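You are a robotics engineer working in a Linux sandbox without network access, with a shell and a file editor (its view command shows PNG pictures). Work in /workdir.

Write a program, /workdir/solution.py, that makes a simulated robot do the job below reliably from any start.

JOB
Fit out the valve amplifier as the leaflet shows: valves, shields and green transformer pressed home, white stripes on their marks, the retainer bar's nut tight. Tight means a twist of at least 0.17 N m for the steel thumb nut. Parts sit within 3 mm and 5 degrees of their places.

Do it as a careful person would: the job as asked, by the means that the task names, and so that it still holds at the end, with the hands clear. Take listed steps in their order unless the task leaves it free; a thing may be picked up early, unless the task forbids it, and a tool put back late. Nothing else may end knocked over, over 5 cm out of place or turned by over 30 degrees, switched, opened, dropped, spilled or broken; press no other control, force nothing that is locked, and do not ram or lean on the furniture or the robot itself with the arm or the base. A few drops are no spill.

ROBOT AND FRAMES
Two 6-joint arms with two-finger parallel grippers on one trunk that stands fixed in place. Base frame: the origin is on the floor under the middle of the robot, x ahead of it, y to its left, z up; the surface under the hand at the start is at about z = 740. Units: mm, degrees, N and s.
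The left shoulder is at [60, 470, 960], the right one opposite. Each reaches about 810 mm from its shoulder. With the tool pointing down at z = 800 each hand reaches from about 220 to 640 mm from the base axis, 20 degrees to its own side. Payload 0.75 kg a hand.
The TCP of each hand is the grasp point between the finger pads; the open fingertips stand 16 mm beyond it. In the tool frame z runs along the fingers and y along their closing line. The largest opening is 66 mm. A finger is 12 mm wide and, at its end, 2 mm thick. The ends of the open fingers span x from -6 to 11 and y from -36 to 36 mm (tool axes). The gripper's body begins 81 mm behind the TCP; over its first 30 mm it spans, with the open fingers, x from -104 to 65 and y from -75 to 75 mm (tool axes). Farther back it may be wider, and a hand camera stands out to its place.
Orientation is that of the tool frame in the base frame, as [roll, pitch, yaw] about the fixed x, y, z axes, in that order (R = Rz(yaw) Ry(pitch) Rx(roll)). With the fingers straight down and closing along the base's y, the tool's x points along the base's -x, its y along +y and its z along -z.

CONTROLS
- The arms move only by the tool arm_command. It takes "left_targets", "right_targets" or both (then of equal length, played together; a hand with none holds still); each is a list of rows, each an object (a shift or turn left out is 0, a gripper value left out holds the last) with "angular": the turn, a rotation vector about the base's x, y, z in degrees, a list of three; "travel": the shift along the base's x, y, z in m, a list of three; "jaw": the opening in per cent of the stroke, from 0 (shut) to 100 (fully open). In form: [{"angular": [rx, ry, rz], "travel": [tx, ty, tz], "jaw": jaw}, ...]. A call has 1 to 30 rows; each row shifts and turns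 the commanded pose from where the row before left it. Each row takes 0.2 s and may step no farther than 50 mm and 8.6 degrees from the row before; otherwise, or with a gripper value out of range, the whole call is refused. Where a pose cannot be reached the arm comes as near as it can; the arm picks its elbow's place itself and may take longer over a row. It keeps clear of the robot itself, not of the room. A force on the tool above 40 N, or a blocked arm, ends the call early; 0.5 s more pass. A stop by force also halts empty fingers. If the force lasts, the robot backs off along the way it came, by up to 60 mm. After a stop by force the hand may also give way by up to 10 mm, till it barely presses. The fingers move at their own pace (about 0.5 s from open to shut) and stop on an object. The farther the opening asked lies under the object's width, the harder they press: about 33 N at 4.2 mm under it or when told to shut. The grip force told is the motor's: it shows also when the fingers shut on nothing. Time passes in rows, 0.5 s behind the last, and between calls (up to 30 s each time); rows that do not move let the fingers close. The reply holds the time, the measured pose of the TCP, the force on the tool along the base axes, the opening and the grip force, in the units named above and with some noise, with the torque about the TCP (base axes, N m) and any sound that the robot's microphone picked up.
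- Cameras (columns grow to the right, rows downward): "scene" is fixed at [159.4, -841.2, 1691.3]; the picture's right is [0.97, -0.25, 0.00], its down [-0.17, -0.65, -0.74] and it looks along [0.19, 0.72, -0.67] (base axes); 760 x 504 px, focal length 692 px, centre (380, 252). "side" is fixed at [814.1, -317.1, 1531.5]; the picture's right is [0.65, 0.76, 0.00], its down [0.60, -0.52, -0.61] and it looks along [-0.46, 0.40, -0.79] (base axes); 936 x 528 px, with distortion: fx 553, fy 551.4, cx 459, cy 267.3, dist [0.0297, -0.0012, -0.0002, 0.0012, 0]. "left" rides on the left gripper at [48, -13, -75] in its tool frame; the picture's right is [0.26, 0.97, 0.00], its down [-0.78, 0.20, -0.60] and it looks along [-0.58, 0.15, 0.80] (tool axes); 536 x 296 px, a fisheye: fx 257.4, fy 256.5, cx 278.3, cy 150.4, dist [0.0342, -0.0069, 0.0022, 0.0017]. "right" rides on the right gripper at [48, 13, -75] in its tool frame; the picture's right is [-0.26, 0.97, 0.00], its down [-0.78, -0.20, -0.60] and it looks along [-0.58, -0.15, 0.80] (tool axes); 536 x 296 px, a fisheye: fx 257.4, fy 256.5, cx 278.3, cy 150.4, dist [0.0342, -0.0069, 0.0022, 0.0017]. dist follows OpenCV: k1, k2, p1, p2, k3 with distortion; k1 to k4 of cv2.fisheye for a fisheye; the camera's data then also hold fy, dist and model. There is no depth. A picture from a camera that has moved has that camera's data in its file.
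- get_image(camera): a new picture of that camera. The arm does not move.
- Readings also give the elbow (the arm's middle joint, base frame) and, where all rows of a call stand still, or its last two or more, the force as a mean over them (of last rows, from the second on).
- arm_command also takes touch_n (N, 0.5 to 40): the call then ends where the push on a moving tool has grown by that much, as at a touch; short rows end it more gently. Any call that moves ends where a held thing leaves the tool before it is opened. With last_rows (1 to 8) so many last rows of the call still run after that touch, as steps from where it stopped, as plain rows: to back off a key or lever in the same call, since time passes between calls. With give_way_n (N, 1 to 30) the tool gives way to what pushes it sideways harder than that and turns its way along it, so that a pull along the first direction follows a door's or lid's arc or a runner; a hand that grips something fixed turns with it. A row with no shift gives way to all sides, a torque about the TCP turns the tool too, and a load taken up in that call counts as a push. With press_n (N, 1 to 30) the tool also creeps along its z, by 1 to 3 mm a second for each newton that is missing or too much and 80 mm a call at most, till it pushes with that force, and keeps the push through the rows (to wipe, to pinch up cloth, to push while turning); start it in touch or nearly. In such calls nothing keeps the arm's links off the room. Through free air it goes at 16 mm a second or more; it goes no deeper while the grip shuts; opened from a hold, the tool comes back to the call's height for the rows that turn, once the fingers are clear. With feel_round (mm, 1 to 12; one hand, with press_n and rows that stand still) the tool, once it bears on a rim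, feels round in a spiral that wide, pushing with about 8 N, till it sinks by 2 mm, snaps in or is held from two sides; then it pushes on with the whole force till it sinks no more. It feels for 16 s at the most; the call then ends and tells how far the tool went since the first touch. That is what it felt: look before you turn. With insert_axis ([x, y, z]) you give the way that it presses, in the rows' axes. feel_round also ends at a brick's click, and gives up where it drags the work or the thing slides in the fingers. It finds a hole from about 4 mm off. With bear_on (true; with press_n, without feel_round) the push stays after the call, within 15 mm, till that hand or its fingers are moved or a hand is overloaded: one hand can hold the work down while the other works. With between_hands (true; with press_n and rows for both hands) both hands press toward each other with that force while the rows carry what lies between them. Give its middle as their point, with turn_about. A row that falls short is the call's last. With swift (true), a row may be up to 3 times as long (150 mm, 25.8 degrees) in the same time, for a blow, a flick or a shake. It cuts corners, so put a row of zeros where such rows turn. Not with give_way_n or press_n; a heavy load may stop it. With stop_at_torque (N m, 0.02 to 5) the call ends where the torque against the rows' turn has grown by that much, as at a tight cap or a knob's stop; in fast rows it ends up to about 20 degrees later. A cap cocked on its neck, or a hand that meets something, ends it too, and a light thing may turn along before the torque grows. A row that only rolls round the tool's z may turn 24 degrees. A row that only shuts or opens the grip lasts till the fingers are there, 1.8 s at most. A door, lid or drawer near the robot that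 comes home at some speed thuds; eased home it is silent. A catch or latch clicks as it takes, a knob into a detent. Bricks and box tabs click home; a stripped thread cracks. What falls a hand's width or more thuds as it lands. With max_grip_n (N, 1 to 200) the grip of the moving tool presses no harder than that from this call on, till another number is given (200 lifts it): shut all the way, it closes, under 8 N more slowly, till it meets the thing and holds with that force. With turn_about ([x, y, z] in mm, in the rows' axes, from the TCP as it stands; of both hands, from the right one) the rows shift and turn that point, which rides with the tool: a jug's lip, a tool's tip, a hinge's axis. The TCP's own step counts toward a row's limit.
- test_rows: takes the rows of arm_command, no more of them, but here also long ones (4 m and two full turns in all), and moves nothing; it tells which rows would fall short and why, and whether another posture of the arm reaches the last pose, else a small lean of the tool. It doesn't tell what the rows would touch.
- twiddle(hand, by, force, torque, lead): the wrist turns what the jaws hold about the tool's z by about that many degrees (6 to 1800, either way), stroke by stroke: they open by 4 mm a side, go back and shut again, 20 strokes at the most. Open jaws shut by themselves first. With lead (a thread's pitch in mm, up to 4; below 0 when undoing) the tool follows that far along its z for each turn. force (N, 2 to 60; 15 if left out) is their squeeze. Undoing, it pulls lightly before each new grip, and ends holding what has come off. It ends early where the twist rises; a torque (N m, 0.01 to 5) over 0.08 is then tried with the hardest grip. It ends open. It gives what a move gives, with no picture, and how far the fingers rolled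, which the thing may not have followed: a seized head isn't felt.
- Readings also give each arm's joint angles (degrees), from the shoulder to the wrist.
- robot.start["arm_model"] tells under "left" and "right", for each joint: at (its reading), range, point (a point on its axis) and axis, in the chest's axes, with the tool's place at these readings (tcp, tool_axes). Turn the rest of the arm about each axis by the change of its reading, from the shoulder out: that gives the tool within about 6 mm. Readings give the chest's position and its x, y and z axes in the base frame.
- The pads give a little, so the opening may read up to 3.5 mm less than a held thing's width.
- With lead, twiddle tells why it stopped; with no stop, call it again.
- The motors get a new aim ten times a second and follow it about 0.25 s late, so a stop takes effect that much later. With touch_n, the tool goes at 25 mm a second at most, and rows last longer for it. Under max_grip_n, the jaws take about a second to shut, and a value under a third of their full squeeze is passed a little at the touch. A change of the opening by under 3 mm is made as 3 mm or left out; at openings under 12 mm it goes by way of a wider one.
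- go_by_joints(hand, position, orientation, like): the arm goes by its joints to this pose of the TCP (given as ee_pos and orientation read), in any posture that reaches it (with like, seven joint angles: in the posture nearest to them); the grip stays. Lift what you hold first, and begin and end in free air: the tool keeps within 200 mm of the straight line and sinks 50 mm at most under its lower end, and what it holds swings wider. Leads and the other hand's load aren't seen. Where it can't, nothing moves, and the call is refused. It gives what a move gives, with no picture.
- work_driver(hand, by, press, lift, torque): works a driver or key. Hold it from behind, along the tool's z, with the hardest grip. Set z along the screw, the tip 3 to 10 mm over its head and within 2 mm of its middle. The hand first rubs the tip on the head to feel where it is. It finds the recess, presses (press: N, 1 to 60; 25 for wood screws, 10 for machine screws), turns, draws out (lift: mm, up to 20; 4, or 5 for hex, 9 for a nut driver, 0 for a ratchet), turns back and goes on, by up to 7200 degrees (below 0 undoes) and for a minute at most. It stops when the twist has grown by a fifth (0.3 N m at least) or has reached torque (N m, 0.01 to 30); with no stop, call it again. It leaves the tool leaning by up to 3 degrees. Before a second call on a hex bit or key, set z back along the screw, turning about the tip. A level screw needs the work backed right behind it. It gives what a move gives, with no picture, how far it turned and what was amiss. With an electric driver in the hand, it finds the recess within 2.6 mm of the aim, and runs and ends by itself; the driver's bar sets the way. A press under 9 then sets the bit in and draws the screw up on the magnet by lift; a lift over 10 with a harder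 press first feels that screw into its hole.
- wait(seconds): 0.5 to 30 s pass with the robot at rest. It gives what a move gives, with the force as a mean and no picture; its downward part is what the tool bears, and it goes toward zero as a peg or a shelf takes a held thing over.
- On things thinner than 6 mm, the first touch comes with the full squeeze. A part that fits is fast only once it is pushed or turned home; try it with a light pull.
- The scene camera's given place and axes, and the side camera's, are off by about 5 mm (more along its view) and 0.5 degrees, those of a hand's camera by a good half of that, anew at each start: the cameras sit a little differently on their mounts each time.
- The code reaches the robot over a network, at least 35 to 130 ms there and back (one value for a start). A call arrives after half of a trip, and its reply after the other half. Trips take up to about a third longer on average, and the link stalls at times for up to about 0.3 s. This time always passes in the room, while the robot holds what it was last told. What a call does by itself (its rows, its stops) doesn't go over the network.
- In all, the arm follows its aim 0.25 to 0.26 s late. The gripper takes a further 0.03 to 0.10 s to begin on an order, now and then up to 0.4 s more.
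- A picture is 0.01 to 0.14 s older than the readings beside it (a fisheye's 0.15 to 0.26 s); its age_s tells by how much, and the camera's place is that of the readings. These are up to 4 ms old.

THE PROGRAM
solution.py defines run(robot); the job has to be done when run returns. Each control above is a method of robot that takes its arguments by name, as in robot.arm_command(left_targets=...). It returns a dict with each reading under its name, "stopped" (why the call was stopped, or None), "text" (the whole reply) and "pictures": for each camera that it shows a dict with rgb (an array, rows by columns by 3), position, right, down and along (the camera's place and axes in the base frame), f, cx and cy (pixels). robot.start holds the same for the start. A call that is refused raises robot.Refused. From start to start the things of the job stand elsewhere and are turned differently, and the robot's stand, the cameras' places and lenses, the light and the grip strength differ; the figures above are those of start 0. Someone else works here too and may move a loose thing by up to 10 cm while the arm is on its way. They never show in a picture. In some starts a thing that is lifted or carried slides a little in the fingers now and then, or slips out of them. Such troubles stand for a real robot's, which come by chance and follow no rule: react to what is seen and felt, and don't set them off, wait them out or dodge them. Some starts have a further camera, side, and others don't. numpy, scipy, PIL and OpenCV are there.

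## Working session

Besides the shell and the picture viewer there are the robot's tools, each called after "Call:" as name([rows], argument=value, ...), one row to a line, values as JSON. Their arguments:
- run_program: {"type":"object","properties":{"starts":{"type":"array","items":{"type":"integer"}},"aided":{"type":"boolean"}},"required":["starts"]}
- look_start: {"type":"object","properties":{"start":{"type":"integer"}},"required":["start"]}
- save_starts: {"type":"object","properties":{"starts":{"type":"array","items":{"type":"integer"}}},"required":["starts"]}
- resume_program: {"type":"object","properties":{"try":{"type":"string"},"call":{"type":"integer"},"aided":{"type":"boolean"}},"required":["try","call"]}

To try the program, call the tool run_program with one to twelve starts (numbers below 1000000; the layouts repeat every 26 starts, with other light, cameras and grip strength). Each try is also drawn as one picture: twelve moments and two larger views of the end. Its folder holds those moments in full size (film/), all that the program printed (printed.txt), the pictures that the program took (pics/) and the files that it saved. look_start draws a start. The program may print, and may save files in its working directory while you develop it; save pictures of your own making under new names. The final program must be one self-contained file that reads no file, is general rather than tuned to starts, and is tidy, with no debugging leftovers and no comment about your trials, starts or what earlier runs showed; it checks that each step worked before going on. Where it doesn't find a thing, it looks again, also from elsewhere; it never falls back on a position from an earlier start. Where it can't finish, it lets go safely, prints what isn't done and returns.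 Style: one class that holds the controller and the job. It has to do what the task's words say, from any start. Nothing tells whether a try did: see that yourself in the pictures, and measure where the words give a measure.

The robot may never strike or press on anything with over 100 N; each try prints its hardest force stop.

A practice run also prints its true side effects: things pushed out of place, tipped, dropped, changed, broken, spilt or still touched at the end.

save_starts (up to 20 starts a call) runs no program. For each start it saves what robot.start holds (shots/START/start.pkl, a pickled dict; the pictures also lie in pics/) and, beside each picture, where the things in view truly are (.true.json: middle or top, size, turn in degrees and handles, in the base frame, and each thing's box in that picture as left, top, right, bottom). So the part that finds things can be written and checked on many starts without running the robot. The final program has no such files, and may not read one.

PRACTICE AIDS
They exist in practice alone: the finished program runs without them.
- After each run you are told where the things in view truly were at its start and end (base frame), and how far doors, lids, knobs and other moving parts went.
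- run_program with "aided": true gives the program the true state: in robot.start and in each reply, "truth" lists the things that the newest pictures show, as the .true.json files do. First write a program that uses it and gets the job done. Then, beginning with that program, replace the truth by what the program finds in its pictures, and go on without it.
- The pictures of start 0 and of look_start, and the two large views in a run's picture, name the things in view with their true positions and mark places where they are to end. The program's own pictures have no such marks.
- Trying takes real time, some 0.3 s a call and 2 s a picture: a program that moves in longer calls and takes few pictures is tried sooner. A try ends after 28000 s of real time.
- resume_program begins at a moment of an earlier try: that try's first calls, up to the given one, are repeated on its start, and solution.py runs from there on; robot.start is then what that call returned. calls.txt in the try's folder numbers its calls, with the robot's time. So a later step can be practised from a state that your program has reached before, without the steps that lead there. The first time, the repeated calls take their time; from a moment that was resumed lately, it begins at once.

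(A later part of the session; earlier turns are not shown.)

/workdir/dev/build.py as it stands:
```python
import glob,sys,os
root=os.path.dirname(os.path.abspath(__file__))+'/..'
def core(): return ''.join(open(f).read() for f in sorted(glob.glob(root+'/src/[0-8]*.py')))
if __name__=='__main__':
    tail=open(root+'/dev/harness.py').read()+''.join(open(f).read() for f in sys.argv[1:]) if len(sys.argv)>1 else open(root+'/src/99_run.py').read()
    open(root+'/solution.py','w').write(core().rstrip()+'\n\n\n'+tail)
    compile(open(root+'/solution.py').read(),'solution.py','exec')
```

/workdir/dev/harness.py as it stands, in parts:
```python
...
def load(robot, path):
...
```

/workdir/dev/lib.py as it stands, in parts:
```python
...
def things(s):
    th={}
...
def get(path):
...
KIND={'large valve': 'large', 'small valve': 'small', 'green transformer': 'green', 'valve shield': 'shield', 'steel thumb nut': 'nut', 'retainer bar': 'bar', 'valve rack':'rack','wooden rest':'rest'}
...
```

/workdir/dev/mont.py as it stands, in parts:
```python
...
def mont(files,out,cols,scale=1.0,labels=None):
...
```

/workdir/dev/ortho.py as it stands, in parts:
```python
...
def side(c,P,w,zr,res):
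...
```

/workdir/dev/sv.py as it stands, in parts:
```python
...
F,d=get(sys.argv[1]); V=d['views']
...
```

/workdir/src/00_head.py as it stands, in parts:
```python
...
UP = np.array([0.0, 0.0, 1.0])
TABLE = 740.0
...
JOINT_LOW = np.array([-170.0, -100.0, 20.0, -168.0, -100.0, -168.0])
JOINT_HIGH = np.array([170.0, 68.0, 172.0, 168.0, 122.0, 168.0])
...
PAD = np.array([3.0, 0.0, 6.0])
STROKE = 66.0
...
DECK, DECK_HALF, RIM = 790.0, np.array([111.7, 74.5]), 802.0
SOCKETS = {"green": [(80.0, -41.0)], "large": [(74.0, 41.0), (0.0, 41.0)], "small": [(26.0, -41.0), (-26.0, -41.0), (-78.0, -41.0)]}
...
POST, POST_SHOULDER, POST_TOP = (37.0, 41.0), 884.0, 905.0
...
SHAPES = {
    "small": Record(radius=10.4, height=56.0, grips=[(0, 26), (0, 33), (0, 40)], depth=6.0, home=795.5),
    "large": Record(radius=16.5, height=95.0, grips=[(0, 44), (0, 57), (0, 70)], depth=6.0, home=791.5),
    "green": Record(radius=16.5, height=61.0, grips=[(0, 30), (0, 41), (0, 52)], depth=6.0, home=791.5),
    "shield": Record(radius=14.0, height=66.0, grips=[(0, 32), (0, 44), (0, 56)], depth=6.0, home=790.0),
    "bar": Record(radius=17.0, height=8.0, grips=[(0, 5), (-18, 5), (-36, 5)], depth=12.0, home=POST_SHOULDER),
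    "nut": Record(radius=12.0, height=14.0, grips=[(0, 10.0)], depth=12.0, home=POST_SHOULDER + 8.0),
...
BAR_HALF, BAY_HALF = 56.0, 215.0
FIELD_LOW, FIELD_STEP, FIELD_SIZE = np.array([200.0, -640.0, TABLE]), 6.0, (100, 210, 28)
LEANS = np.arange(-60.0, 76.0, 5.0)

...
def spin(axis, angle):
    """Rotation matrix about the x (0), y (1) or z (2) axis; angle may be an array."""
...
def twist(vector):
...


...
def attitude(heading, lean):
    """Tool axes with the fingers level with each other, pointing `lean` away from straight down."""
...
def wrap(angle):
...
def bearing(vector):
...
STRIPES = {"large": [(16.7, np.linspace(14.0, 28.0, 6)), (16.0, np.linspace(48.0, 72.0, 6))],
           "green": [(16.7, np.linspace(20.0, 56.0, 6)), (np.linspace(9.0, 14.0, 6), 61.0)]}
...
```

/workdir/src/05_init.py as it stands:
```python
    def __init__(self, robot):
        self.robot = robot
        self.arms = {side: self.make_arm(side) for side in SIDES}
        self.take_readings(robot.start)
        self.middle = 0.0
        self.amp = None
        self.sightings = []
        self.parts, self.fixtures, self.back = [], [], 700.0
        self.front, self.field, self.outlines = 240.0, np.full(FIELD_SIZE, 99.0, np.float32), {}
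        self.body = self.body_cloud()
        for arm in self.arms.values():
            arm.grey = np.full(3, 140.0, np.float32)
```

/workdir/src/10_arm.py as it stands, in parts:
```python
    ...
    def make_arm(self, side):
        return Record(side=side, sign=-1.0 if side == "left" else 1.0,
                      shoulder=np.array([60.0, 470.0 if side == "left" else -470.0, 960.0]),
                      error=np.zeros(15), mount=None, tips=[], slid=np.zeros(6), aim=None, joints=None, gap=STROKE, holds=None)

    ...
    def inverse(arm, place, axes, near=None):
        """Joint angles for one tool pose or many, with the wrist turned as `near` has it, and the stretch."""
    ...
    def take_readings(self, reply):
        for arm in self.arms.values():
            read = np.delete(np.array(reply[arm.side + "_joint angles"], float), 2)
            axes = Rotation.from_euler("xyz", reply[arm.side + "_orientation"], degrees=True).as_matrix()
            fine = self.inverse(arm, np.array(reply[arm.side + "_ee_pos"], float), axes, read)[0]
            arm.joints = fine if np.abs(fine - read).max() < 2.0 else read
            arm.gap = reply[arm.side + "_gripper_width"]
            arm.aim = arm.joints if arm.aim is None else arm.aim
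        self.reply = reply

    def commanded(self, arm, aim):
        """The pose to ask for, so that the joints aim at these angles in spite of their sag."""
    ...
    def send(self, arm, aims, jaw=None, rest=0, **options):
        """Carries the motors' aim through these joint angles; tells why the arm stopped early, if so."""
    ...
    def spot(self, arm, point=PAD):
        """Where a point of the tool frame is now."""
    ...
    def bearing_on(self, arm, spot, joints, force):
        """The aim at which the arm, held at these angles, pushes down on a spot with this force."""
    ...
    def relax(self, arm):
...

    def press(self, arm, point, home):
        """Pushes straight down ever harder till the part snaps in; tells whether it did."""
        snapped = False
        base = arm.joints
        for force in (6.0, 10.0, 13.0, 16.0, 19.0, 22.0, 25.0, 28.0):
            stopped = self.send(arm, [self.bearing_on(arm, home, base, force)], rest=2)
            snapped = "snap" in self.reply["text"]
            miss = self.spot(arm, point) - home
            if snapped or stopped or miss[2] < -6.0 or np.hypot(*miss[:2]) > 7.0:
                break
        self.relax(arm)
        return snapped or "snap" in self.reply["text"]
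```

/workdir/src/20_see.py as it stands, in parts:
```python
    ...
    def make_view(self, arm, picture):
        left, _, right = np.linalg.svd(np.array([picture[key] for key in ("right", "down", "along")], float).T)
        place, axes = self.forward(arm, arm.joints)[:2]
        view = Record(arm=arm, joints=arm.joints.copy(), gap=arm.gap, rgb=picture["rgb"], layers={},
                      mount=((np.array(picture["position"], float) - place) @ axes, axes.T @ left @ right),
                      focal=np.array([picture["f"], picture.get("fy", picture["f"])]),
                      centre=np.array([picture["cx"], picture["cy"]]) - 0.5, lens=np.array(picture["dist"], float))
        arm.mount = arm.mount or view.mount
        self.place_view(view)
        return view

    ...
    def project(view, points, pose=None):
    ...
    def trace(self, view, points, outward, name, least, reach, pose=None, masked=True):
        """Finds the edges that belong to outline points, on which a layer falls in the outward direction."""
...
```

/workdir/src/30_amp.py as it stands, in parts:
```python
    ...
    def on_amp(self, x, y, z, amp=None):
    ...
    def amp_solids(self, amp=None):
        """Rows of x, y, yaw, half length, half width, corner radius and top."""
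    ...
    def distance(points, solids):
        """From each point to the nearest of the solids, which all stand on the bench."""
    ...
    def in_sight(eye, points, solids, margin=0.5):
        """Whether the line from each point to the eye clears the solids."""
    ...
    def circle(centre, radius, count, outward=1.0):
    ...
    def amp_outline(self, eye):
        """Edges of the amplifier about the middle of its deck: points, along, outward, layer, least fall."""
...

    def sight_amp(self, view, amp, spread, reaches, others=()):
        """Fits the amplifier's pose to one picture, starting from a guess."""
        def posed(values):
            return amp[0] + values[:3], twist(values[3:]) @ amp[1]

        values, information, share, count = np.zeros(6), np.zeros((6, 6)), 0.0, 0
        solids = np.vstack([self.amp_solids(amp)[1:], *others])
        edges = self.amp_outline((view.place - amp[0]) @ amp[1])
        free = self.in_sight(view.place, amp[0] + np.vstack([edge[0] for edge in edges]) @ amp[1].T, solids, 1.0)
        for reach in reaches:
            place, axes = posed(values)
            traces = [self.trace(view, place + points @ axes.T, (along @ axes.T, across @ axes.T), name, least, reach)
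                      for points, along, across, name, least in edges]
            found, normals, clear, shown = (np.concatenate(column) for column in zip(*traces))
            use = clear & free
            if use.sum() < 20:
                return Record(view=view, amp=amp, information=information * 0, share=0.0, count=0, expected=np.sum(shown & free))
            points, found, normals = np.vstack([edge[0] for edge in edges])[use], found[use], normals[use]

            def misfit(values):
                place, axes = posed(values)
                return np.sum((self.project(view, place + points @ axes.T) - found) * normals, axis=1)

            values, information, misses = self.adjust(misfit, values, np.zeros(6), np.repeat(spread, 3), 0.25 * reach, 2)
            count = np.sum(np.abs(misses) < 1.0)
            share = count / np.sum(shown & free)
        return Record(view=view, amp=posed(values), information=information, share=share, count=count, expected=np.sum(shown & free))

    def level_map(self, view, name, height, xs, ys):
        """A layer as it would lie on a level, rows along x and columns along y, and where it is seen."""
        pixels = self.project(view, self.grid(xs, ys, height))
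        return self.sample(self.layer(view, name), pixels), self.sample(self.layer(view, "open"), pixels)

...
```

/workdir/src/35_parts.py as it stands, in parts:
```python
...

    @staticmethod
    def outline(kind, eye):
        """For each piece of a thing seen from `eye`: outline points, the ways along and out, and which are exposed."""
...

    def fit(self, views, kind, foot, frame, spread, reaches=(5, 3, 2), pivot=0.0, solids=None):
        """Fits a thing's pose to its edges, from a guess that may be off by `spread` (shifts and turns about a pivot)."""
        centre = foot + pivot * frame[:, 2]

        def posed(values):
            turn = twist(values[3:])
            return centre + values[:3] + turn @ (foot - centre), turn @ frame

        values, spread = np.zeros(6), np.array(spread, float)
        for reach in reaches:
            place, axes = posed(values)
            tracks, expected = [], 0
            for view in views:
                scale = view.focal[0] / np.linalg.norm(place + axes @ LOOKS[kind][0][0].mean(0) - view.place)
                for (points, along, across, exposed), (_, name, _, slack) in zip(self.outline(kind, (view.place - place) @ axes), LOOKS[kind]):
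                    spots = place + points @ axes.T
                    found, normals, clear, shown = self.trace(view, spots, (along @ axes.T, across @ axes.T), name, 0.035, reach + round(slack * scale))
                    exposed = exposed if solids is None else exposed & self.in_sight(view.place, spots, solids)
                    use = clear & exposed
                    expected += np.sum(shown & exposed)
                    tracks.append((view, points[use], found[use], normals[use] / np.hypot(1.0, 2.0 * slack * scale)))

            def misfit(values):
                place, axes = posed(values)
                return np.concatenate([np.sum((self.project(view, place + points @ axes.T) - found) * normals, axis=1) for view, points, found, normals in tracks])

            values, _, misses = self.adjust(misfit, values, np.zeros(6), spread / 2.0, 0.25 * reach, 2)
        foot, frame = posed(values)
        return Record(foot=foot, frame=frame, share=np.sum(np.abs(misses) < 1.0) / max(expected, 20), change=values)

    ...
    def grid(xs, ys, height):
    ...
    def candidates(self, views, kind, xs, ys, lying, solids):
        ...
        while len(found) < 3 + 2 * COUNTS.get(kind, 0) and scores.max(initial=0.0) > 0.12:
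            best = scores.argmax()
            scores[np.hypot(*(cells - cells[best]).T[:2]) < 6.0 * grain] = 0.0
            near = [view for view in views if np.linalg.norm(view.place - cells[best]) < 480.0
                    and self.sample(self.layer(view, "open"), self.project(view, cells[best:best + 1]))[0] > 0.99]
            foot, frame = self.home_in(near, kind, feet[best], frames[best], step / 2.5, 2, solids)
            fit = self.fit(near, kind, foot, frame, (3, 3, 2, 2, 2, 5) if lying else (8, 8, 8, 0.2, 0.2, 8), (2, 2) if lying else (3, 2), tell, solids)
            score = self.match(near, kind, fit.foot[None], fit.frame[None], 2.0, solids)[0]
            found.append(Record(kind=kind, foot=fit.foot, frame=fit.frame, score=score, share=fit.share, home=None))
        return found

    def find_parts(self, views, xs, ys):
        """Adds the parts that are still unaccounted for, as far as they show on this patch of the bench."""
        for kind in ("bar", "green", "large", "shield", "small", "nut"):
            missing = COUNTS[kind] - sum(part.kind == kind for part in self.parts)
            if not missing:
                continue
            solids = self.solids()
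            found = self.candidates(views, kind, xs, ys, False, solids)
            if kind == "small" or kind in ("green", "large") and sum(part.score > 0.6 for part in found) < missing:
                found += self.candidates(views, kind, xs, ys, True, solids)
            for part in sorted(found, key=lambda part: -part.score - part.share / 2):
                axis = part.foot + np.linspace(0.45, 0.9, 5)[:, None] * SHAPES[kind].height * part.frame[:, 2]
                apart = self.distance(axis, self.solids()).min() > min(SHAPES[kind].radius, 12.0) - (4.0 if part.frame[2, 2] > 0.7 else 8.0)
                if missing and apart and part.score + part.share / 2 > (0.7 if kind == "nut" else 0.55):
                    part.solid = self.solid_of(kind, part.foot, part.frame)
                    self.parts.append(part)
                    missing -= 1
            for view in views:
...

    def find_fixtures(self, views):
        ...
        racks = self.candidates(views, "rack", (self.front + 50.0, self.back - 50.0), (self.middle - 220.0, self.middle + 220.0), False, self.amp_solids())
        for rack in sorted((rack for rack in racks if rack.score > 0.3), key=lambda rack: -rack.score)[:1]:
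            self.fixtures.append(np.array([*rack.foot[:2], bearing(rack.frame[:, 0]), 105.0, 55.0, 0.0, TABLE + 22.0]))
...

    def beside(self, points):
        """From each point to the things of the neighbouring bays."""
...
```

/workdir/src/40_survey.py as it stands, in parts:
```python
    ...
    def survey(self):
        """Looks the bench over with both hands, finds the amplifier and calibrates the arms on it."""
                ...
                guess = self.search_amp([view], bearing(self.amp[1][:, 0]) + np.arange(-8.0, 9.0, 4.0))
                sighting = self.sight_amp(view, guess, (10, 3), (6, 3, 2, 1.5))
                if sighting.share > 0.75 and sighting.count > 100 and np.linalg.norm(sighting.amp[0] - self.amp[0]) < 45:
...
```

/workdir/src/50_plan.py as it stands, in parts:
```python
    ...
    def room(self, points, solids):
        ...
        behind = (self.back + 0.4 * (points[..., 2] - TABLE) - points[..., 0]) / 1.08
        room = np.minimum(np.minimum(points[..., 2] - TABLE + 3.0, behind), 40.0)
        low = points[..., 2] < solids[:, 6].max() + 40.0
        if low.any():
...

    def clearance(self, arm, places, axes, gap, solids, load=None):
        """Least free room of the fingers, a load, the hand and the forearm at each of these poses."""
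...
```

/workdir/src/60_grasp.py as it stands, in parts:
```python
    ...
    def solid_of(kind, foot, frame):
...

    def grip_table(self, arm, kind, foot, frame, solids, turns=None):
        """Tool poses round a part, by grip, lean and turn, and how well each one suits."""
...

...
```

View /workdir/start0/pics/000_side.png

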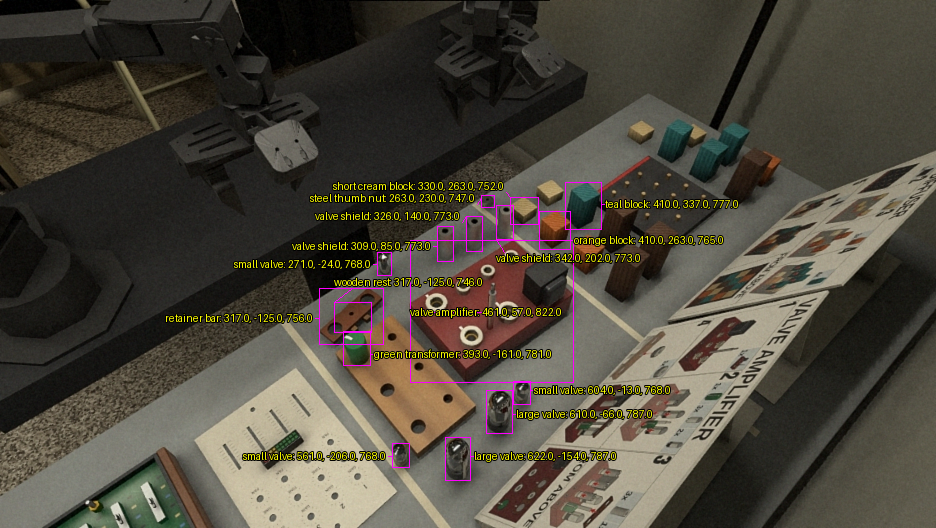

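```bash
cd /workdir; ls runs | tail -30; ls runs/030_start0; cat dev/mont.py dev/sv.py dev/feas.py; python3 -c "
import json;d=json.load(open('shots/0/pics/000_side.true.json'))
for t in d['things']: print({k:v for k,v in t.items() if k!='box'})"
```

```text
015_start0
016_start0
017_start0
018_start0
019_start0
020_start0
021_start0
022_start0
023_start0
024_start0
025_start0
026_start0
027_start0
028_start0
029_start0
030_start0
031_start0
031_start1
031_start2
031_start3
031_start4
031_start5
032_start10
032_start14
032_start15
032_start16
032_start17
032_start18
032_start6
032_start7
calls.txt
film
film.png
pics
printed.txt
solution.py
tight.pkl
import sys
from PIL import Image, ImageDraw
def mont(files,out,cols,scale=1.0,labels=None):
    ims=[Image.open(f).convert('RGB') if isinstance(f,str) else Image.fromarray(f) for f in files]
    w=int(max(i.width for i in ims)*scale);h=int(max(i.height for i in ims)*scale)
    rows=(len(ims)+cols-1)//cols
    M=Image.new('RGB',(w*cols,h*rows))
    for k,i in enumerate(ims):
        i=i.resize((int(i.width*scale),int(i.height*scale)),Image.LANCZOS)
        ImageDraw.Draw(i).text((3,3),str(labels[k]) if labels else str(k),fill=(255,255,0))
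        M.paste(i,((k%cols)*w,(k//cols)*h))
    M.save(out)
if __name__=='__main__':
    mont(sys.argv[4:],sys.argv[1],int(sys.argv[2]),float(sys.argv[3]),[f.split('/')[-1] for f in sys.argv[4:]])
import sys; sys.path.insert(0,'/workdir/dev')
from lib import *
F,d=get(sys.argv[1]); V=d['views']
idx=[int(a) for a in sys.argv[4:]] or range(len(V))
mont([(255*np.clip(V[i].rgb/255,0,1)**.8).astype(np.uint8) for i in idx],'/tmp/m.png',int(sys.argv[2]),float(sys.argv[3]),list(idx))
import sys; sys.path.insert(0,'/workdir/dev')
from lib import *
F,d=get('/workdir/runs/007_start0/survey.pkl')
for a in F.arms.values(): a.error[:]=0
SH={'small':(10.5,56,(24,30,36),796),'large':(16.5,95,(26,45,58,70),792),'green':(16.5,61,(28,40,50),792),'shield':(14,66,(30,42,54),790),'nut':(12,14,(11,),892)}
leans=np.arange(-30,66,5.); heads=np.arange(0,360,10.)
def ok(arm,c,kind,foot,solids,h):
    r,H,_,_=SH[kind]
    A=attitude(heads[None,:],leans[:,None]); P=np.array([*c[:2],foot+h])-A@PAD
    J,S=F.inverse(arm,P,A); good=(S<585)&np.all((J>JOINT_LOW)&(J<JOINT_HIGH),-1)&(np.abs(J[...,4])>8)
    room=np.full(good.shape,-9.)
    if good.any():
        room[good]=F.clearance(arm,P[good],A[good],2*r+10,solids)
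        own=np.array([[*c[:2],0,0,0,r,foot+H]]); body=(P[good][:,None]+F.body@np.swapaxes(A[good],-1,-2))
        room[good]=np.minimum(room[good],F.distance(body,own).min(-1)-4)
    return room
for s in map(int,sys.argv[1:]):
    t0=time.time(); th=things(s); a=[t for t in th if t['name']=='valve amplifier'][0]
    F.amp=(np.array([*a['centre'][:2],DECK])-spin(2,a['yaw'])@(0,1,0),spin(2,a['yaw'])); from_truth(F,s); F.back=690
    out=[]
    full=[np.array([*F.on_amp(*q,DECK)[:2],0,0,0,SH[k][0],SH[k][3]+SH[k][1]]) for k in SOCKETS for q in SOCKETS[k]]
    for p in F.parts:
        if p.kind=='bar' or p.t['tilt']>45: continue
        res=''
        for arm in F.arms.values():
            m=max(ok(arm,p.c,p.kind,p.t['foot_top_z'][0],F.solids(p),h).max() for h in SH[p.kind][2]); res+=' %3.0f'%m
        out.append(p.kind[:2]+res)
    print(s,'pick',' |'.join(out)); out=[]
    for i,(k,q) in enumerate([(k,q) for k in SOCKETS for q in SOCKETS[k]]+[('shield',q) for q in SOCKETS['small']]+[('nut',POST)]):
        c=F.on_amp(*q,DECK); so=np.vstack([F.amp_solids(),*F.fixtures,*[r for r in full if np.hypot(*(r[:2]-c[:2]))>5]])
        so=so[(np.hypot(*(so[:,:2]-c[:2]).T)>2)|(so[:,6]<803)]
        if k in('shield','nut'): so=np.vstack([so]+[[*F.on_amp(*u,DECK)[:2],0,0,0,14,856] for u in SOCKETS['small'] if u!=q])
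        res=''
        for arm in F.arms.values():
            R=np.max([ok(arm,c,k,SH[k][3],so,h) for h in SH[k][2]],0); res+=' %3.0f/%2d'%(R.max(),(R>2).sum(1).max())
        out.append(k[:2]+res)
    print('   put',' |'.join(out))
{'name': 'valve amplifier', 'centre': [461.0, 57.0, 822.0], 'size': [224.0, 150.0, 165.0], 'yaw': -93.0, 'tilt': 0, 'foot_top_z': [740.0, 905.0]}
{'name': 'retainer bar', 'centre': [317.0, -125.0, 756.0], 'size': [112.0, 34.0, 8.0], 'yaw': -80.0, 'tilt': 0, 'foot_top_z': [752.0, 760.0]}
{'name': 'large valve', 'centre': [610.0, -66.0, 787.0], 'size': [33.0, 33.0, 95.0], 'yaw': -35.0, 'tilt': 0, 'foot_top_z': [740.0, 835.0]}
{'name': 'large valve', 'centre': [622.0, -154.0, 787.0], 'size': [33.0, 33.0, 95.0], 'yaw': 85.0, 'tilt': 0, 'foot_top_z': [740.0, 835.0]}
{'name': 'small valve', 'centre': [604.0, -13.0, 768.0], 'size': [21.0, 21.0, 56.0], 'yaw': -164.0, 'tilt': 0, 'foot_top_z': [740.0, 796.0]}
{'name': 'small valve', 'centre': [271.0, -24.0, 768.0], 'size': [21.0, 21.0, 56.0], 'yaw': -52.0, 'tilt': 0, 'foot_top_z': [740.0, 796.0]}
{'name': 'small valve', 'centre': [561.0, -206.0, 768.0], 'size': [21.0, 21.0, 56.0], 'yaw': 65.0, 'tilt': 0, 'foot_top_z': [740.0, 796.0]}
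{'name': 'green transformer', 'centre': [393.0, -161.0, 781.0], 'size': [33.0, 33.0, 61.0], 'yaw': -65.0, 'tilt': 0, 'foot_top_z': [751.0, 812.0]}
{'name': 'valve shield', 'centre': [309.0, 85.0, 773.0], 'size': [28.0, 28.0, 66.0], 'yaw': 87.0, 'tilt': 0, 'foot_top_z': [740.0, 806.0]}
{'name': 'valve shield', 'centre': [326.0, 140.0, 773.0], 'size': [28.0, 28.0, 66.0], 'yaw': -177.0, 'tilt': 0, 'foot_top_z': [740.0, 806.0]}
{'name': 'valve shield', 'centre': [342.0, 202.0, 773.0], 'size': [28.0, 28.0, 66.0], 'yaw': 31.0, 'tilt': 0, 'foot_top_z': [740.0, 806.0]}
{'name': 'steel thumb nut', 'centre': [263.0, 230.0, 747.0], 'size': [24.0, 24.0, 14.0], 'yaw': -92.0, 'tilt': 0, 'foot_top_z': [740.0, 754.0]}
{'name': 'orange block', 'centre': [410.0, 263.0, 765.0], 'size': [38.0, 38.0, 50.0], 'yaw': -94.0, 'tilt': 0, 'foot_top_z': [740.0, 790.0]}
{'name': 'short cream block', 'centre': [330.0, 263.0, 752.0], 'size': [38.0, 38.0, 25.0], 'yaw': -90.0, 'tilt': 0, 'foot_top_z': [740.0, 765.0]}
{'name': 'wooden rest', 'centre': [317.0, -125.0, 746.0], 'size': [48.0, 39.0, 12.0], 'yaw': 10.0, 'tilt': 0, 'foot_top_z': [740.0, 752.0]}
{'name': 'teal block', 'centre': [410.0, 337.0, 777.0], 'size': [38.0, 38.0, 75.0], 'yaw': -98.0, 'tilt': 0, 'foot_top_z': [740.0, 815.0]}
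```

```bash
cd /workdir; df -h . | tail -1; du -sh runs; grep -rh "heard" runs/0*/printed.txt | sort | uniq | cut -c1-150 | head -8; tail -3 runs/030_start0/calls.txt | cut -c1-300
python3 - <<'E'
import re
def sub(path, old, new, n=1):
    s=open(path).read(); assert s.count(old)>=1, (path, old); open(path,'w').write(s.replace(old,new) if n==0 else s.replace(old,new,n))
# sounds
sub('src/10_arm.py','''        self.reply = reply
''','''        self.reply = reply
        self.sounds += " ".join(line for line in reply.get("text", "").splitlines() if "heard" in line)
''')
sub('src/10_arm.py','gap=STROKE, holds=None)','gap=STROKE, holds=None, view=None)')
sub('src/05_init.py','''        self.take_readings(robot.start)
''','''        self.sounds = ""
        self.take_readings(robot.start)
''')
sub('src/20_see.py','''        arm.mount = arm.mount or view.mount
''','''        arm.mount, arm.view = arm.mount or view.mount, view
''')
s=open('src/10_arm.py').read(); i=s.index('    def press(self')
open('src/10_arm.py','w').write(s[:i]+'''    def press(self, arm, point, home):
        """Pushes straight down ever harder till the part snaps in; tells whether it did."""
        base = arm.joints
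        for force in (6.0, 10.0, 13.0, 16.0, 19.0, 22.0, 25.0, 28.0):
            stopped = self.send(arm, [self.bearing_on(arm, home, base, force)], rest=2)
            miss = self.spot(arm, point) - home
            if "snap" in self.sounds or "pop" in self.sounds or stopped or miss[2] < -6.0 or np.hypot(*miss[:2]) > 7.0:
                break
        self.relax(arm)
        return "snap" in self.sounds

''')
# fit basis
sub('src/35_parts.py','''pivot=0.0, solids=None):
        """Fits a thing's pose to its edges, from a guess that may be off by `spread` (shifts and turns about a pivot)."""
        centre = foot + pivot * frame[:, 2]

        def posed(values):
            turn = twist(values[3:])
            return centre + values[:3] + turn @ (foot - centre), turn @ frame
''','''pivot=0.0, solids=None, basis=np.eye(3)):
        """Fits a thing's pose to its edges, from a guess that may be off by `spread` (shifts along a basis, turns about a pivot)."""
        centre = foot + frame @ (pivot * UP if np.ndim(pivot) == 0 else pivot)

        def posed(values):
            turn = twist(basis @ values[3:])
            return centre + basis @ values[:3] + turn @ (foot - centre), turn @ frame
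''')
s=open('src/30_amp.py').read(); i=s.index('    def sight_amp'); j=s.index('    def level_map')
open('src/30_amp.py','w').write(s[:i]+'''    def sight_amp(self, views, amp, spread, reaches, others=()):
        """Fits the amplifier's pose to some pictures, starting from a guess."""
        def posed(values):
            return amp[0] + values[:3], twist(values[3:]) @ amp[1]

        values, solids = np.zeros(6), np.vstack([self.amp_solids(amp)[1:], *others])
        outlines = [self.amp_outline((view.place - amp[0]) @ amp[1]) for view in views]
        for reach in reaches:
            place, axes = posed(values)
            tracks, expected = [], 0
            for view, edges in zip(views, outlines):
                traces = [self.trace(view, place + points @ axes.T, (along @ axes.T, across @ axes.T), name, least, reach)
                          for points, along, across, name, least in edges]
                found, normals, clear, shown = (np.concatenate(column) for column in zip(*traces))
                points = np.vstack([edge[0] for edge in edges])
                free = self.in_sight(view.place, place + points @ axes.T, solids, 1.0)
                tracks.append((view, points[clear & free], found[clear & free], normals[clear & free]))
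                expected += np.sum(shown & free)
            values, information, misses = self.adjust(lambda values: self.edge_misses(tracks, *posed(values)),
                                                      values, np.zeros(6), np.repeat(spread, 3), 0.25 * reach, 2)
        count = np.sum(np.abs(misses) < 1.0)
        return Record(view=views[0], amp=posed(values), information=information, share=count / max(expected, 20), count=count)

'''+s[j:])
sub('src/35_parts.py','''
            def misfit(values):
                place, axes = posed(values)
                return np.concatenate([np.sum((self.project(view, place + points @ axes.T) - found) * normals, axis=1) for view, points, found, normals in tracks])

            values, _, misses = self.adjust(misfit, values,''','''            values, _, misses = self.adjust(lambda values: self.edge_misses(tracks, *posed(values)), values,''')
sub('src/20_see.py','''    @staticmethod
    def adjust(''','''    def edge_misses(self, tracks, place, axes):
        """By how many pixels the outline points of a thing at this pose miss the edges found for them."""
        return np.concatenate([np.sum((self.project(view, place + points @ axes.T) - found) * normals, axis=1) for view, points, found, normals in tracks])

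    @staticmethod
    def adjust(''')
sub('src/40_survey.py','self.sight_amp(view, guess','self.sight_amp([view], guess')
sub('src/50_plan.py','''        room = np.minimum(np.minimum(points[..., 2] - TABLE + 3.0, behind), 40.0)
''','''        room = np.minimum(np.minimum(points[..., 2] - TABLE + 3.0, behind), np.minimum(self.beside(points), 40.0))
''')
E
tail -5 src/20_see.py; head -3 src/30_amp.py; tail -c 200 src/40_survey.py | cat -A | tail -3
```

```text
/dev/vda        252G  3.1G   79G   4% /
1.5G	runs
   HEARD 357 ['heard: pop']
   HEARD 367 ['heard: pop']
   HEARD 384 ['heard: snap']
  .        #357 t416.6 pad [411.99  31.58 859.48] lean 16.1 roll 0.6 head -75.0 F [ 2.6 -2.5  4.6] gap 27.5 32.6  heard: pop
  .        #367 t423.8 pad [411.9   32.44 860.33] lean 18.8 roll 2.5 head -74.8 F [ 4.5 -5.1  4.9] gap 27.5 31.9  heard: pop
  .        #384 t443.0 pad [409.68  39.42 842.07] lean 18.1 roll 2.1 head -74.3 F [  9.  -10.5  17.2] gap 27.0 32.6  heard: snap
f15        #252 t308.2 pad [491.06 -21.58 848.71] lean 25.2 roll 0.2 head 74.7 F [ 2.4  2.4 19.4] gap 31.5 32.1  heard: snap
f16        #131 t189.8 pad [411.68  31.35 828.15] lean 23.9 roll -0.2 head 54.4 F [10.5 13.6 22.4] gap 19.5 33.4  heard: snap
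665 837.2 s arm_command
666 837.3 s get_image
667 837.3 s get_image
                information = slopes.T @ (slopes * weights[:, None])
                change = np.linalg.solve(information + np.diag(spread ** -2.0), (mean - values) / spread ** 2 - slopes.T @ (weights * misses))
            values = values + change
        return values, information, misfit(values)

    # ---------------------------------------------------------------- the amplifier and the calibration

    def on_amp(self, x, y, z, amp=None):
        for view in views:$
            self.place_view(view)$
        return views$
```

```bash
cd /workdir; python3 - <<'E'
s=open('src/60_grasp.py').read(); i=s.index('    def grip_table(')
open('src/60_grasp.py','w').write(s[:i]+'''    def rate(self, arm, kind, foot, frame, places, axes, solids):
        """How well tool poses suit for holding a part where it stands: mm of free room, less some drawbacks."""
        joints, stretch = self.inverse(arm, places, axes)
        stretch = np.maximum(stretch, self.inverse(arm, places + 60.0 * UP, axes)[1] - 4.0)
        usable = (stretch < 597.0) & (axes[..., 2, 2] < -0.2) & np.all((joints > JOINT_LOW + 6.0) & (joints < JOINT_HIGH - 6.0), axis=-1)
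        usable &= (joints[..., 4] > 12.0) & (np.abs(axes[..., 2, 1]) < 0.7)
        merit = np.full(usable.shape, -99.0)
        if usable.any():
            room = self.clearance(arm, places[usable], axes[usable], 2.0 * SHAPES[kind].radius + OPENING, solids)
            body = places[usable][:, None] + self.body @ np.swapaxes(axes[usable], -1, -2)
            room = np.minimum(room, self.distance(body.astype(np.float32), [self.solid_of(kind, foot, frame)]).min(-1) - 3.0)
            merit[usable] = np.minimum(room, 9.0 + 0.1 * room)
        merit -= 0.15 * np.maximum(stretch - 570.0, 0.0) + 0.1 * np.maximum(28.0 - joints[..., 4], 0.0)
        return merit - 0.01 * np.maximum(np.abs(joints[..., 5]) - 90.0, 0.0) - 6.0 * np.abs(axes[..., 2, 1])

    def grip_tables(self, kind, foot, frame, solids, depth=None):
        """For each arm the tool poses round a part, by grip, lean and turn, and how well each one suits."""
        shape = SHAPES[kind]
        turned = frame @ spin(2, np.arange(0.0, 360.0, 180.0 if kind == "bar" else TURN_STEP))
        spots = np.array([(along, 0.0, height) for along, height in shape.grips])
        axes = np.broadcast_to(turned @ attitude(0.0, LEANS)[:, None], (len(spots), len(LEANS), len(turned), 3, 3))
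        places = foot + np.einsum("tij,gj->gti", turned, spots)[:, None] - axes @ (PAD[0], 0.0, depth or shape.depth)
        drawback = (0.02 * np.abs(LEANS - 15.0))[:, None] + 0.5 * np.arange(len(spots))[:, None, None]
        return [Record(arm=arm, places=places, axes=axes, merit=self.rate(arm, kind, foot, frame, places, axes, solids) - drawback)
                for arm in self.arms.values()]

    @staticmethod
    def depth_for(part):
        """How far along the fingers a part is taken: one that lies needs the very tips."""
        return 10.5 if part.kind == "small" and part.frame[2, 2] < 0.7 else SHAPES[part.kind].depth

    def tables_of(self, part, *more):
        return self.grip_tables(part.kind, part.foot, part.frame, np.vstack([self.solids(part), *more]), self.depth_for(part))

    @staticmethod
    def with_leeway(merit):
        """The merit of poses from which the hand also has to go round the part."""
        near, far = (ndimage.minimum_filter1d(np.maximum(merit, floor), size, mode="wrap") for floor, size in ((-6.0, 5), (0.0, 11)))
        return np.minimum(merit, 0.75 * near + 0.25 * far + 1.0)

    def best_move(self, part, sources, targets, turning=False):
        """The best grip with which one hand can both take a part and put it, with its stripe nearest to the mark."""
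        moves = []
        for source, target in zip(sources, targets):
            taking, putting = source.merit[..., None], (self.with_leeway(target.merit) if turning else target.merit)[..., None, :]
            merit = 0.9 * np.minimum(taking, putting) + 0.1 * np.maximum(taking, putting)
            if turning and part.stripe_known:
                turns = np.arange(0.0, 360.0, TURN_STEP)
                merit = merit - 0.012 * np.abs(wrap(turns[:, None] - turns))
            index = np.unravel_index(merit.argmax(), merit.shape)
            moves.append(Record(part=part, merit=merit[index], arm=source.arm, place=source.places[index[:3]], axes=source.axes[index[:3]], aside=None))
        return max(moves, key=lambda move: move.merit)

    def free_spots(self, part, count=5):
        """Some places on the bench, apart from each other, that are clear and easy to reach."""
        cells = self.grid(np.arange(self.front + 35.0, 560.0, 10.0), self.middle + np.arange(-190.0, 191.0, 10.0), TABLE).reshape(-1, 3)
        solids, size = self.solids(), BAR_HALF if part.kind == "bar" else SHAPES[part.kind].radius
        room = np.minimum(self.distance(cells + 5.0 * UP, solids), self.beside(cells + 12.0 * UP)) - size
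        far = np.max([np.linalg.norm((cells - arm.shoulder)[:, :2], axis=1) for arm in self.arms.values()], axis=0)
        score, spots = np.where(room > 14.0, np.minimum(room, 45.0) - 0.12 * np.maximum(far - 560.0, 0.0), -np.inf), []
        while len(spots) < count and np.isfinite(score.max()):
            spots.append(cells[score.argmax()])
            score[np.linalg.norm(cells - spots[-1], axis=1) < 70.0] = -np.inf
        return spots

    def move_aside(self, part, sources, targets=None, more=()):
        """The best move of a part to a free spot from which it can go on to its targets, or be taken at all."""
        best = Record(merit=-99.0)
        solids = np.vstack([self.solids(part), *more])
        for spot in self.free_spots(part):
            for yaw in range(0, 180, 30) if part.kind == "bar" else [0]:
                tables = self.grip_tables(part.kind, spot, spin(2, yaw), solids)
                depth = self.depth_for(part)
                arrivals = tables if depth == SHAPES[part.kind].depth else self.grip_tables(part.kind, spot, spin(2, yaw), solids, depth)
                move = self.best_move(part, sources, arrivals)
                onward = self.best_move(part, tables, targets or tables, part.kind in TURNED and targets is not None).merit
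                move.merit, move.aside = 0.9 * min(move.merit, onward) + 0.1 * max(move.merit, onward), (spot, spin(2, yaw))
                best = max(best, move, key=lambda move: move.merit)
        return best

    def home_pose(self, kind, spot, amp=None):
        """Foot and axes of a part at home, its stripe along the first axis."""
        amp = amp or self.amp
        return self.on_amp(*spot, SHAPES[kind].home, amp), amp[1] @ spin(2, -90.0 * (kind in STRIPES))

    def home_solid(self, kind, spot):
        return self.solid_of(kind, *self.home_pose(kind, spot))

    def in_order(self, steps, before=()):
        """Sorts steps so that each leaves the hands room for the later ones."""
        def ease(step):
            solids = np.vstack([self.amp_solids(), *(self.home_solid(*other) for other in [*before, *steps] if other != step)])
            merits = [table.merit for table in self.grip_tables(step[0], *self.home_pose(*step), solids)]
            return max((self.with_leeway(merit) if step[0] in TURNED else merit).max() for merit in merits)

        steps, order = list(steps), []
        while steps:
            order.insert(0, max(steps, key=ease))
            steps.remove(order[0])
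        return order

    def loose(self, kind=None):
        return [part for part in self.parts if part.home is None and kind in (None, part.kind)]

    def next_move(self, kind, spot):
        """What to carry next toward filling a place: the part itself, or something that has to be set aside first."""
        options, filled = [], self.home_solid(kind, spot)
        for part in self.loose(kind):
            sources, solids = self.tables_of(part), self.solids(part)
            targets = self.grip_tables(kind, *self.home_pose(kind, spot), solids, self.depth_for(part))
            move = self.best_move(part, sources, targets, kind in TURNED)
            if move.merit < 5.0 and part.moves < 3:
                aside = self.move_aside(part, sources, self.grip_tables(kind, *self.home_pose(kind, spot), solids))
                move = aside if aside.merit > move.merit + 1.5 else move
            options.append(move)
        move = max(options, key=lambda move: min(move.merit, 6.0) + 0.01 * move.part.foot[0] - 1.5 * (move.aside is not None) - 2.0 * move.part.misses)
        for part in self.loose():
            if part is not move.part and move.aside is None and part.moves < 2:
                later = max(table.merit.max() for table in self.tables_of(part, filled))
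                if later < 4.0:
                    aside = self.move_aside(part, self.tables_of(part), None, [filled])
                    move = aside if aside.merit > later + 1.5 else move
        return move
''')
def sub(path, old, new):
    s=open(path).read(); assert s.count(old)>=1, (path, old); open(path,'w').write(s.replace(old,new,1))
sub('src/00_head.py','LEANS = np.arange(-60.0, 76.0, 5.0)','LEANS, TURN_STEP, OPENING = np.arange(-60.0, 76.0, 5.0), 7.5, 11.0\nTURNED = ("green", "large", "nut")')
sub('src/00_head.py','grips=[(0, 5), (-18, 5), (-36, 5)]','grips=[(-36, 5), (-45, 5), (36, 5)]')
sub('src/35_parts.py','score=score, share=fit.share, home=None))','score=score + fit.share / 2, home=None, stripe_known=False, moves=0, misses=0))')
sub('src/35_parts.py','sum(part.score > 0.6 for part in found)','sum(part.score > 0.9 for part in found)')
sub('src/35_parts.py','-part.score - part.share / 2)','-part.score)')
sub('src/35_parts.py','part.score + part.share / 2 > (0.7','part.score > (0.7')
sub('src/35_parts.py','if rack.score > 0.3)','if rack.score > 0.55)')
E
cat > dev/feas2.py <<'E'
from lib import *
def world(s):
    F,d=get('/workdir/runs/031_start0/survey.pkl'); F.sightings=[]
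    for a in F.arms.values(): a.error[:]=0
    th=things(s); a=[t for t in th if t['name']=='valve amplifier'][0]
    F.amp=(np.array([*a['centre'][:2],DECK])-spin(2,a['yaw'])@(0,1,0),spin(2,a['yaw'])); F.parts=[]; F.fixtures=[]; rng=np.random.default_rng(s)
    for t in th:
        k=KIND.get(t['name']); c=np.array(t['centre'],float); z=t['size']
        if k in SHAPES:
            fr=spin(2,t['yaw']-90*(k in STRIPES)) if t['tilt']<45 else spin(2,rng.uniform(0,360))@spin(1,90)
            p=Record(kind=k,foot=c-fr[:,2]*SHAPES[k].height/2,frame=fr,home=None,stripe_known=k in STRIPES,moves=0,misses=0); p.solid=F.solid_of(k,p.foot,fr); F.parts.append(p)
        elif t['name']!='valve amplifier': F.fixtures.append(np.array([*c[:2],t['yaw'],z[0]/2,z[1]/2,0,t['foot_top_z'][1]+8*(k=='rest')]))
    P=np.array([p.foot for p in F.parts]); F.middle=(P[:,1].min()+P[:,1].max())/2; F.back=P[:,0].max()+45; F.front=237 if P[:,0].min()<310 else 290
    return F
if __name__=='__main__':
  for s in map(int,sys.argv[1:]):
    t0=time.process_time(); F=world(s)
    valves=F.in_order([(k,q) for k in SOCKETS for q in SOCKETS[k]]); steps=valves+F.in_order([('shield',q) for q in SOCKETS['small']],valves)+[('bar',POST),('nut',POST)]; out=[]
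    for k,q in steps:
        if not F.loose(k): out.append(k+' none'); continue
        for _ in range(6):
            m=F.next_move(k,q); p=m.part; ax=p.frame.T@m.axes; lean=np.degrees(np.arccos(-ax[2,2]))*np.sign(-ax[2,0]+1e-9)
            out.append('%s%s%s %.0f/%.0f'%('>' if m.aside else '',p.kind[:2],m.arm.side[0].upper(),m.merit,lean))
            p.foot,p.frame=m.aside or F.home_pose(k,q); p.solid=F.solid_of(p.kind,p.foot,p.frame); p.moves+=1
            if not m.aside: p.home=q; break
    print(s,'%.0fs yaw%.0f'%(time.process_time()-t0,bearing(F.amp[1][:,0])),' | '.join(out),flush=True)
E
cd dev; export OPENBLAS_NUM_THREADS=1; (python3 feas2.py $(seq 0 2 25) > /tmp/a.txt 2>&1 &  python3 feas2.py $(seq 1 2 25) > /tmp/b.txt 2>&1; wait); cat /tmp/a.txt /tmp/b.txt | sort -n
```

```text
Still running in the background as job /tmp/bash_jobs.1000/4e4c4339c5a5 (pid 5354).
```

```bash
cat /tmp/a.txt /tmp/b.txt | sort -n
```

```text
0 71s yaw-93 >laR 9/25 | >laR 9/35 | laL 9/20 | smR 10/20 | smR 4/50 | smL 10/10 | laR 9/35 | grR 10/15 | shL 9/15 | shL 9/15 | shL 9/15 | baL 6/30 | nuL 3/30
1 62s yaw76 >smR -4/60 | >grR -3/-35 | smR 9/50 | smL 10/15 | smL 10/15 | grL 10/20 | laL 7/40 | >laR 11/15 | laL 11/15 | shL 9/10 | shL 9/20 | shL 9/15 | baL 6/15 | nuL 6/0
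2 48s yaw-89 laR 8/45 | grL 9/-5 | smL 10/15 | smL 10/15 | smL 10/15 | laL 9/35 | shL 8/30 | shL 9/15 | shL 9/15 | baL 6/15 | nuL 5/10
3 71s yaw-89 >smL -5/-25 | >grR -81/75 | >nuL -15/35 | laR 7/45 | laL 10/25 | smR 10/40 | grR 9/30 | >smR 10/40 | smL 10/15 | smL 10/15 | shL 9/15 | shL 9/15 | shL 9/15 | baL 6/30 | nuL 4/25
4 84s yaw-89 >smL -6/40 | >smR 2/60 | laR 6/65 | smR 10/15 | smL 10/15 | smL 10/15 | grR 11/15 | laR 9/35 | shR 9/15 | shL 9/15 | shL 9/15 | baR 6/30 | nuL 3/30
5 70s yaw88 >grR 9/25 | grL 9/30 | smR 10/45 | smR 9/20 | smR 10/15 | laR 10/20 | laL 10/25 | shR 6/40 | shR 9/30 | shR 9/30 | baR 6/20 | nuR 4/25
6 144s yaw-85 >laL -3/45 | >smR -78/15 | >smR -10/75 | laL 6/55 | grL 10/35 | smL 9/15 | smL 10/15 | >smR 3/70 | smL 10/15 | laL 10/20 | shL 9/15 | shL 9/15 | shL 9/15 | baL 6/30 | nuL 4/25
7 65s yaw170 >laR 9/45 | laL 9/0 | smL 10/10 | smL 10/35 | smL 10/15 | grL 8/30 | laL 11/15 | >shR 9/45 | shL 9/15 | shL 9/5 | shL 9/15 | baL 6/15 | nuL 6/0
8 52s yaw73 smL 10/25 | laR 5/50 | smL 9/55 | grL 7/50 | smR 10/40 | >laR 11/15 | laL 11/15 | shL 6/-25 | shL 6/-25 | shR 9/40 | baL 6/15 | nuL 6/5
9 59s yaw-93 smR 9/45 | smR 6/30 | smL 9/45 | >grR 8/45 | laR 9/35 | grL 9/10 | >laR 10/35 | laL 10/15 | shL 9/15 | shL 9/15 | shL 9/15 | baL 6/20 | nuL 4/20
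10 62s yaw-13 >laR -1/30 | >laR -1/30 | laR -2/55 | laL 7/45 | grR 9/40 | smR 10/25 | smR 10/15 | smR 10/15 | shR 8/30 | shR 9/20 | shR 9/15 | >baR 1/0 | baL 0/40 | nuR 1/50
11 55s yaw-65 >laR 7/25 | laL 6/40 | grR 9/40 | smR 8/60 | smL 10/15 | smL 10/15 | laL 10/20 | shL 9/15 | shL 9/15 | shL 9/15 | baL 6/20 | nuL 4/25
12 89s yaw-90 >laR -81/75 | >grR -9/-45 | >shL 7/40 | laR 8/45 | grR 10/25 | smL 10/5 | smL 10/40 | smL 10/15 | laL 10/20 | shL 9/15 | shL 9/15 | shL 9/15 | baL 6/25 | nuL 4/25
13 55s yaw-86 >laR 8/15 | laL 7/45 | laR 7/45 | smR 10/20 | smL 10/20 | smL 10/20 | grR 10/20 | shL 9/25 | shL 9/15 | shL 9/15 | baL 6/50 | nuL 2/45
14 104s yaw-82 laR 8/40 | >laR 7/70 | laL 7/35 | smR 10/20 | smL 10/15 | >smR -1/60 | smL 10/10 | grR 10/15 | shL 9/20 | shL 9/15 | shL 9/15 | baL 1/35 | nuR 2/45
15 75s yaw-174 >smR 0/60 | laR 6/50 | >smR 6/10 | smL 9/60 | smL 9/40 | smR 8/50 | grR 9/40 | laR 10/20 | >shR 3/30 | shL 2/45 | shL 8/55 | shL 8/30 | baR 6/25 | nuR 3/30
16 72s yaw-176 >laR 3/45 | >laR 3/15 | laL 2/45 | >smR 10/35 | smL 9/35 | smL 10/25 | smL 10/15 | laL 10/30 | grL 10/15 | shL 8/35 | shL 9/25 | shL 9/15 | baL 6/45 | nuL 3/30
17 85s yaw-174 laL 7/20 | >smR 10/35 | smL 10/15 | smL 8/50 | >smR 4/65 | smL 10/10 | grL 10/15 | laR 9/35 | shL 9/15 | shL 9/5 | shL 9/15 | baL 6/15 | nuL 5/10
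19 81s yaw-90 >shR 4/45 | laR 7/30 | smR 10/15 | smR 10/10 | smL 10/5 | grR 10/20 | laR 11/15 | shR 9/15 | shL 9/15 | shL 9/15 | baR 6/15 | nuR 5/15
21 70s yaw-90 >smL -1/25 | smR 9/15 | smL 10/25 | smL 10/15 | laR 10/35 | grR 10/20 | >laR 10/55 | laL 10/15 | shL 9/15 | shL 9/15 | shL 9/15 | baL 6/20 | nuL 4/20
```

```bash
cd /workdir/dev; sleep 200; cat /tmp/a.txt /tmp/b.txt | sort -n | tail -n 8 | grep -v "^19\|^21"; cat > plan_plot.py <<'E'
from feas2 import *
ims=[]
for s in map(int,sys.argv[1:]):
    F=world(s); k=1.0; im=np.full((520,640,3),235,np.uint8); px=lambda p:(int(320-(p[1]-F.middle)*k),int(520-(p[0]-220)*k))
    g=F.grid(220+520-np.arange(520.),F.middle+320-np.arange(640.),745.)
    im[F.distance(g,F.amp_solids())<0]=(170,90,90); im[F.distance(g+55*UP,F.amp_solids()[1:])<0]=(60,60,60); im[F.distance(g,np.array(F.fixtures))<0]=(210,170,110)
    for p in F.parts:
        im[F.distance(g*(1,1,0),[p.solid])<0]={'small':(90,90,200),'large':(0,0,120),'green':(0,150,0),'shield':(150,150,150),'nut':(0,0,0),'bar':(120,70,20)}[p.kind]
        m=[t.merit.max() for t in F.tables_of(p)]; cv2.putText(im,'%.0f/%.0f'%tuple(np.maximum(m,-9)),tuple(np.add(px(p.foot),(-18,-18))),0,.42,(220,0,0),1)
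    for a in F.arms.values():
        for r in (600,700): cv2.circle(im,px(a.shoulder),r,(0,160,160),1)
    cv2.line(im,px((F.back,-900)),px((F.back,900)),(0,0,0)); cv2.putText(im,'%d mid %.0f back %.0f'%(s,F.middle,F.back),(5,15),0,.5,(0,0,0)); ims.append(im)
mont(ims,'/tmp/m.png',3,1.0,['']*20)
E
python3 plan_plot.py 1 3 6 10 12 14
```

```text
18 63s yaw-88 >smL -0/65 | >smR -4/60 | >shL 10/30 | laL 7/40 | grL 10/15 | smL 10/5 | smL 10/15 | smL 10/15 | laL 9/45 | shL 8/15 | shL 9/15 | shL 9/20 | baL 6/15 | nuL 6/5
20 66s yaw-94 >smR -1/-25 | smR 9/40 | smL 10/15 | smL 10/15 | laR 8/40 | grR 10/20 | >laR 10/15 | laL 10/15 | shL 8/25 | shL 9/15 | shL 9/15 | baL 6/20 | nuL 4/20
22 64s yaw-90 >smL 10/15 | >grL 1/50 | laR 7/45 | grL 10/5 | smL 6/0 | smL 10/20 | smL 10/5 | laL 9/40 | shL 9/15 | shL 9/15 | shL 9/15 | baL 6/15 | nuL 6/5
23 69s yaw-90 >smR 1/50 | smR 10/20 | smR 8/30 | smL 9/25 | >laR 9/45 | laR 9/35 | grR 10/15 | >laR 10/15 | laL 10/20 | shL 9/15 | shL 9/15 | shL 9/15 | baL 6/20 | nuL 4/20
24 56s yaw-97 >laR 5/30 | >laR 5/-35 | laL 5/45 | laR 7/35 | smR 10/30 | smR 6/60 | smL 10/15 | grR 10/20 | shR 8/30 | shL 9/25 | shL 9/15 | baR 6/50 | nuR 2/45
25 44s yaw-95 laR 5/50 | smR 10/15 | smR 8/45 | smL 10/20 | laR 7/55 | grR 10/15 | shR 9/15 | shL 9/15 | shL 9/15 | baR 6/35 | nuR 3/35
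```

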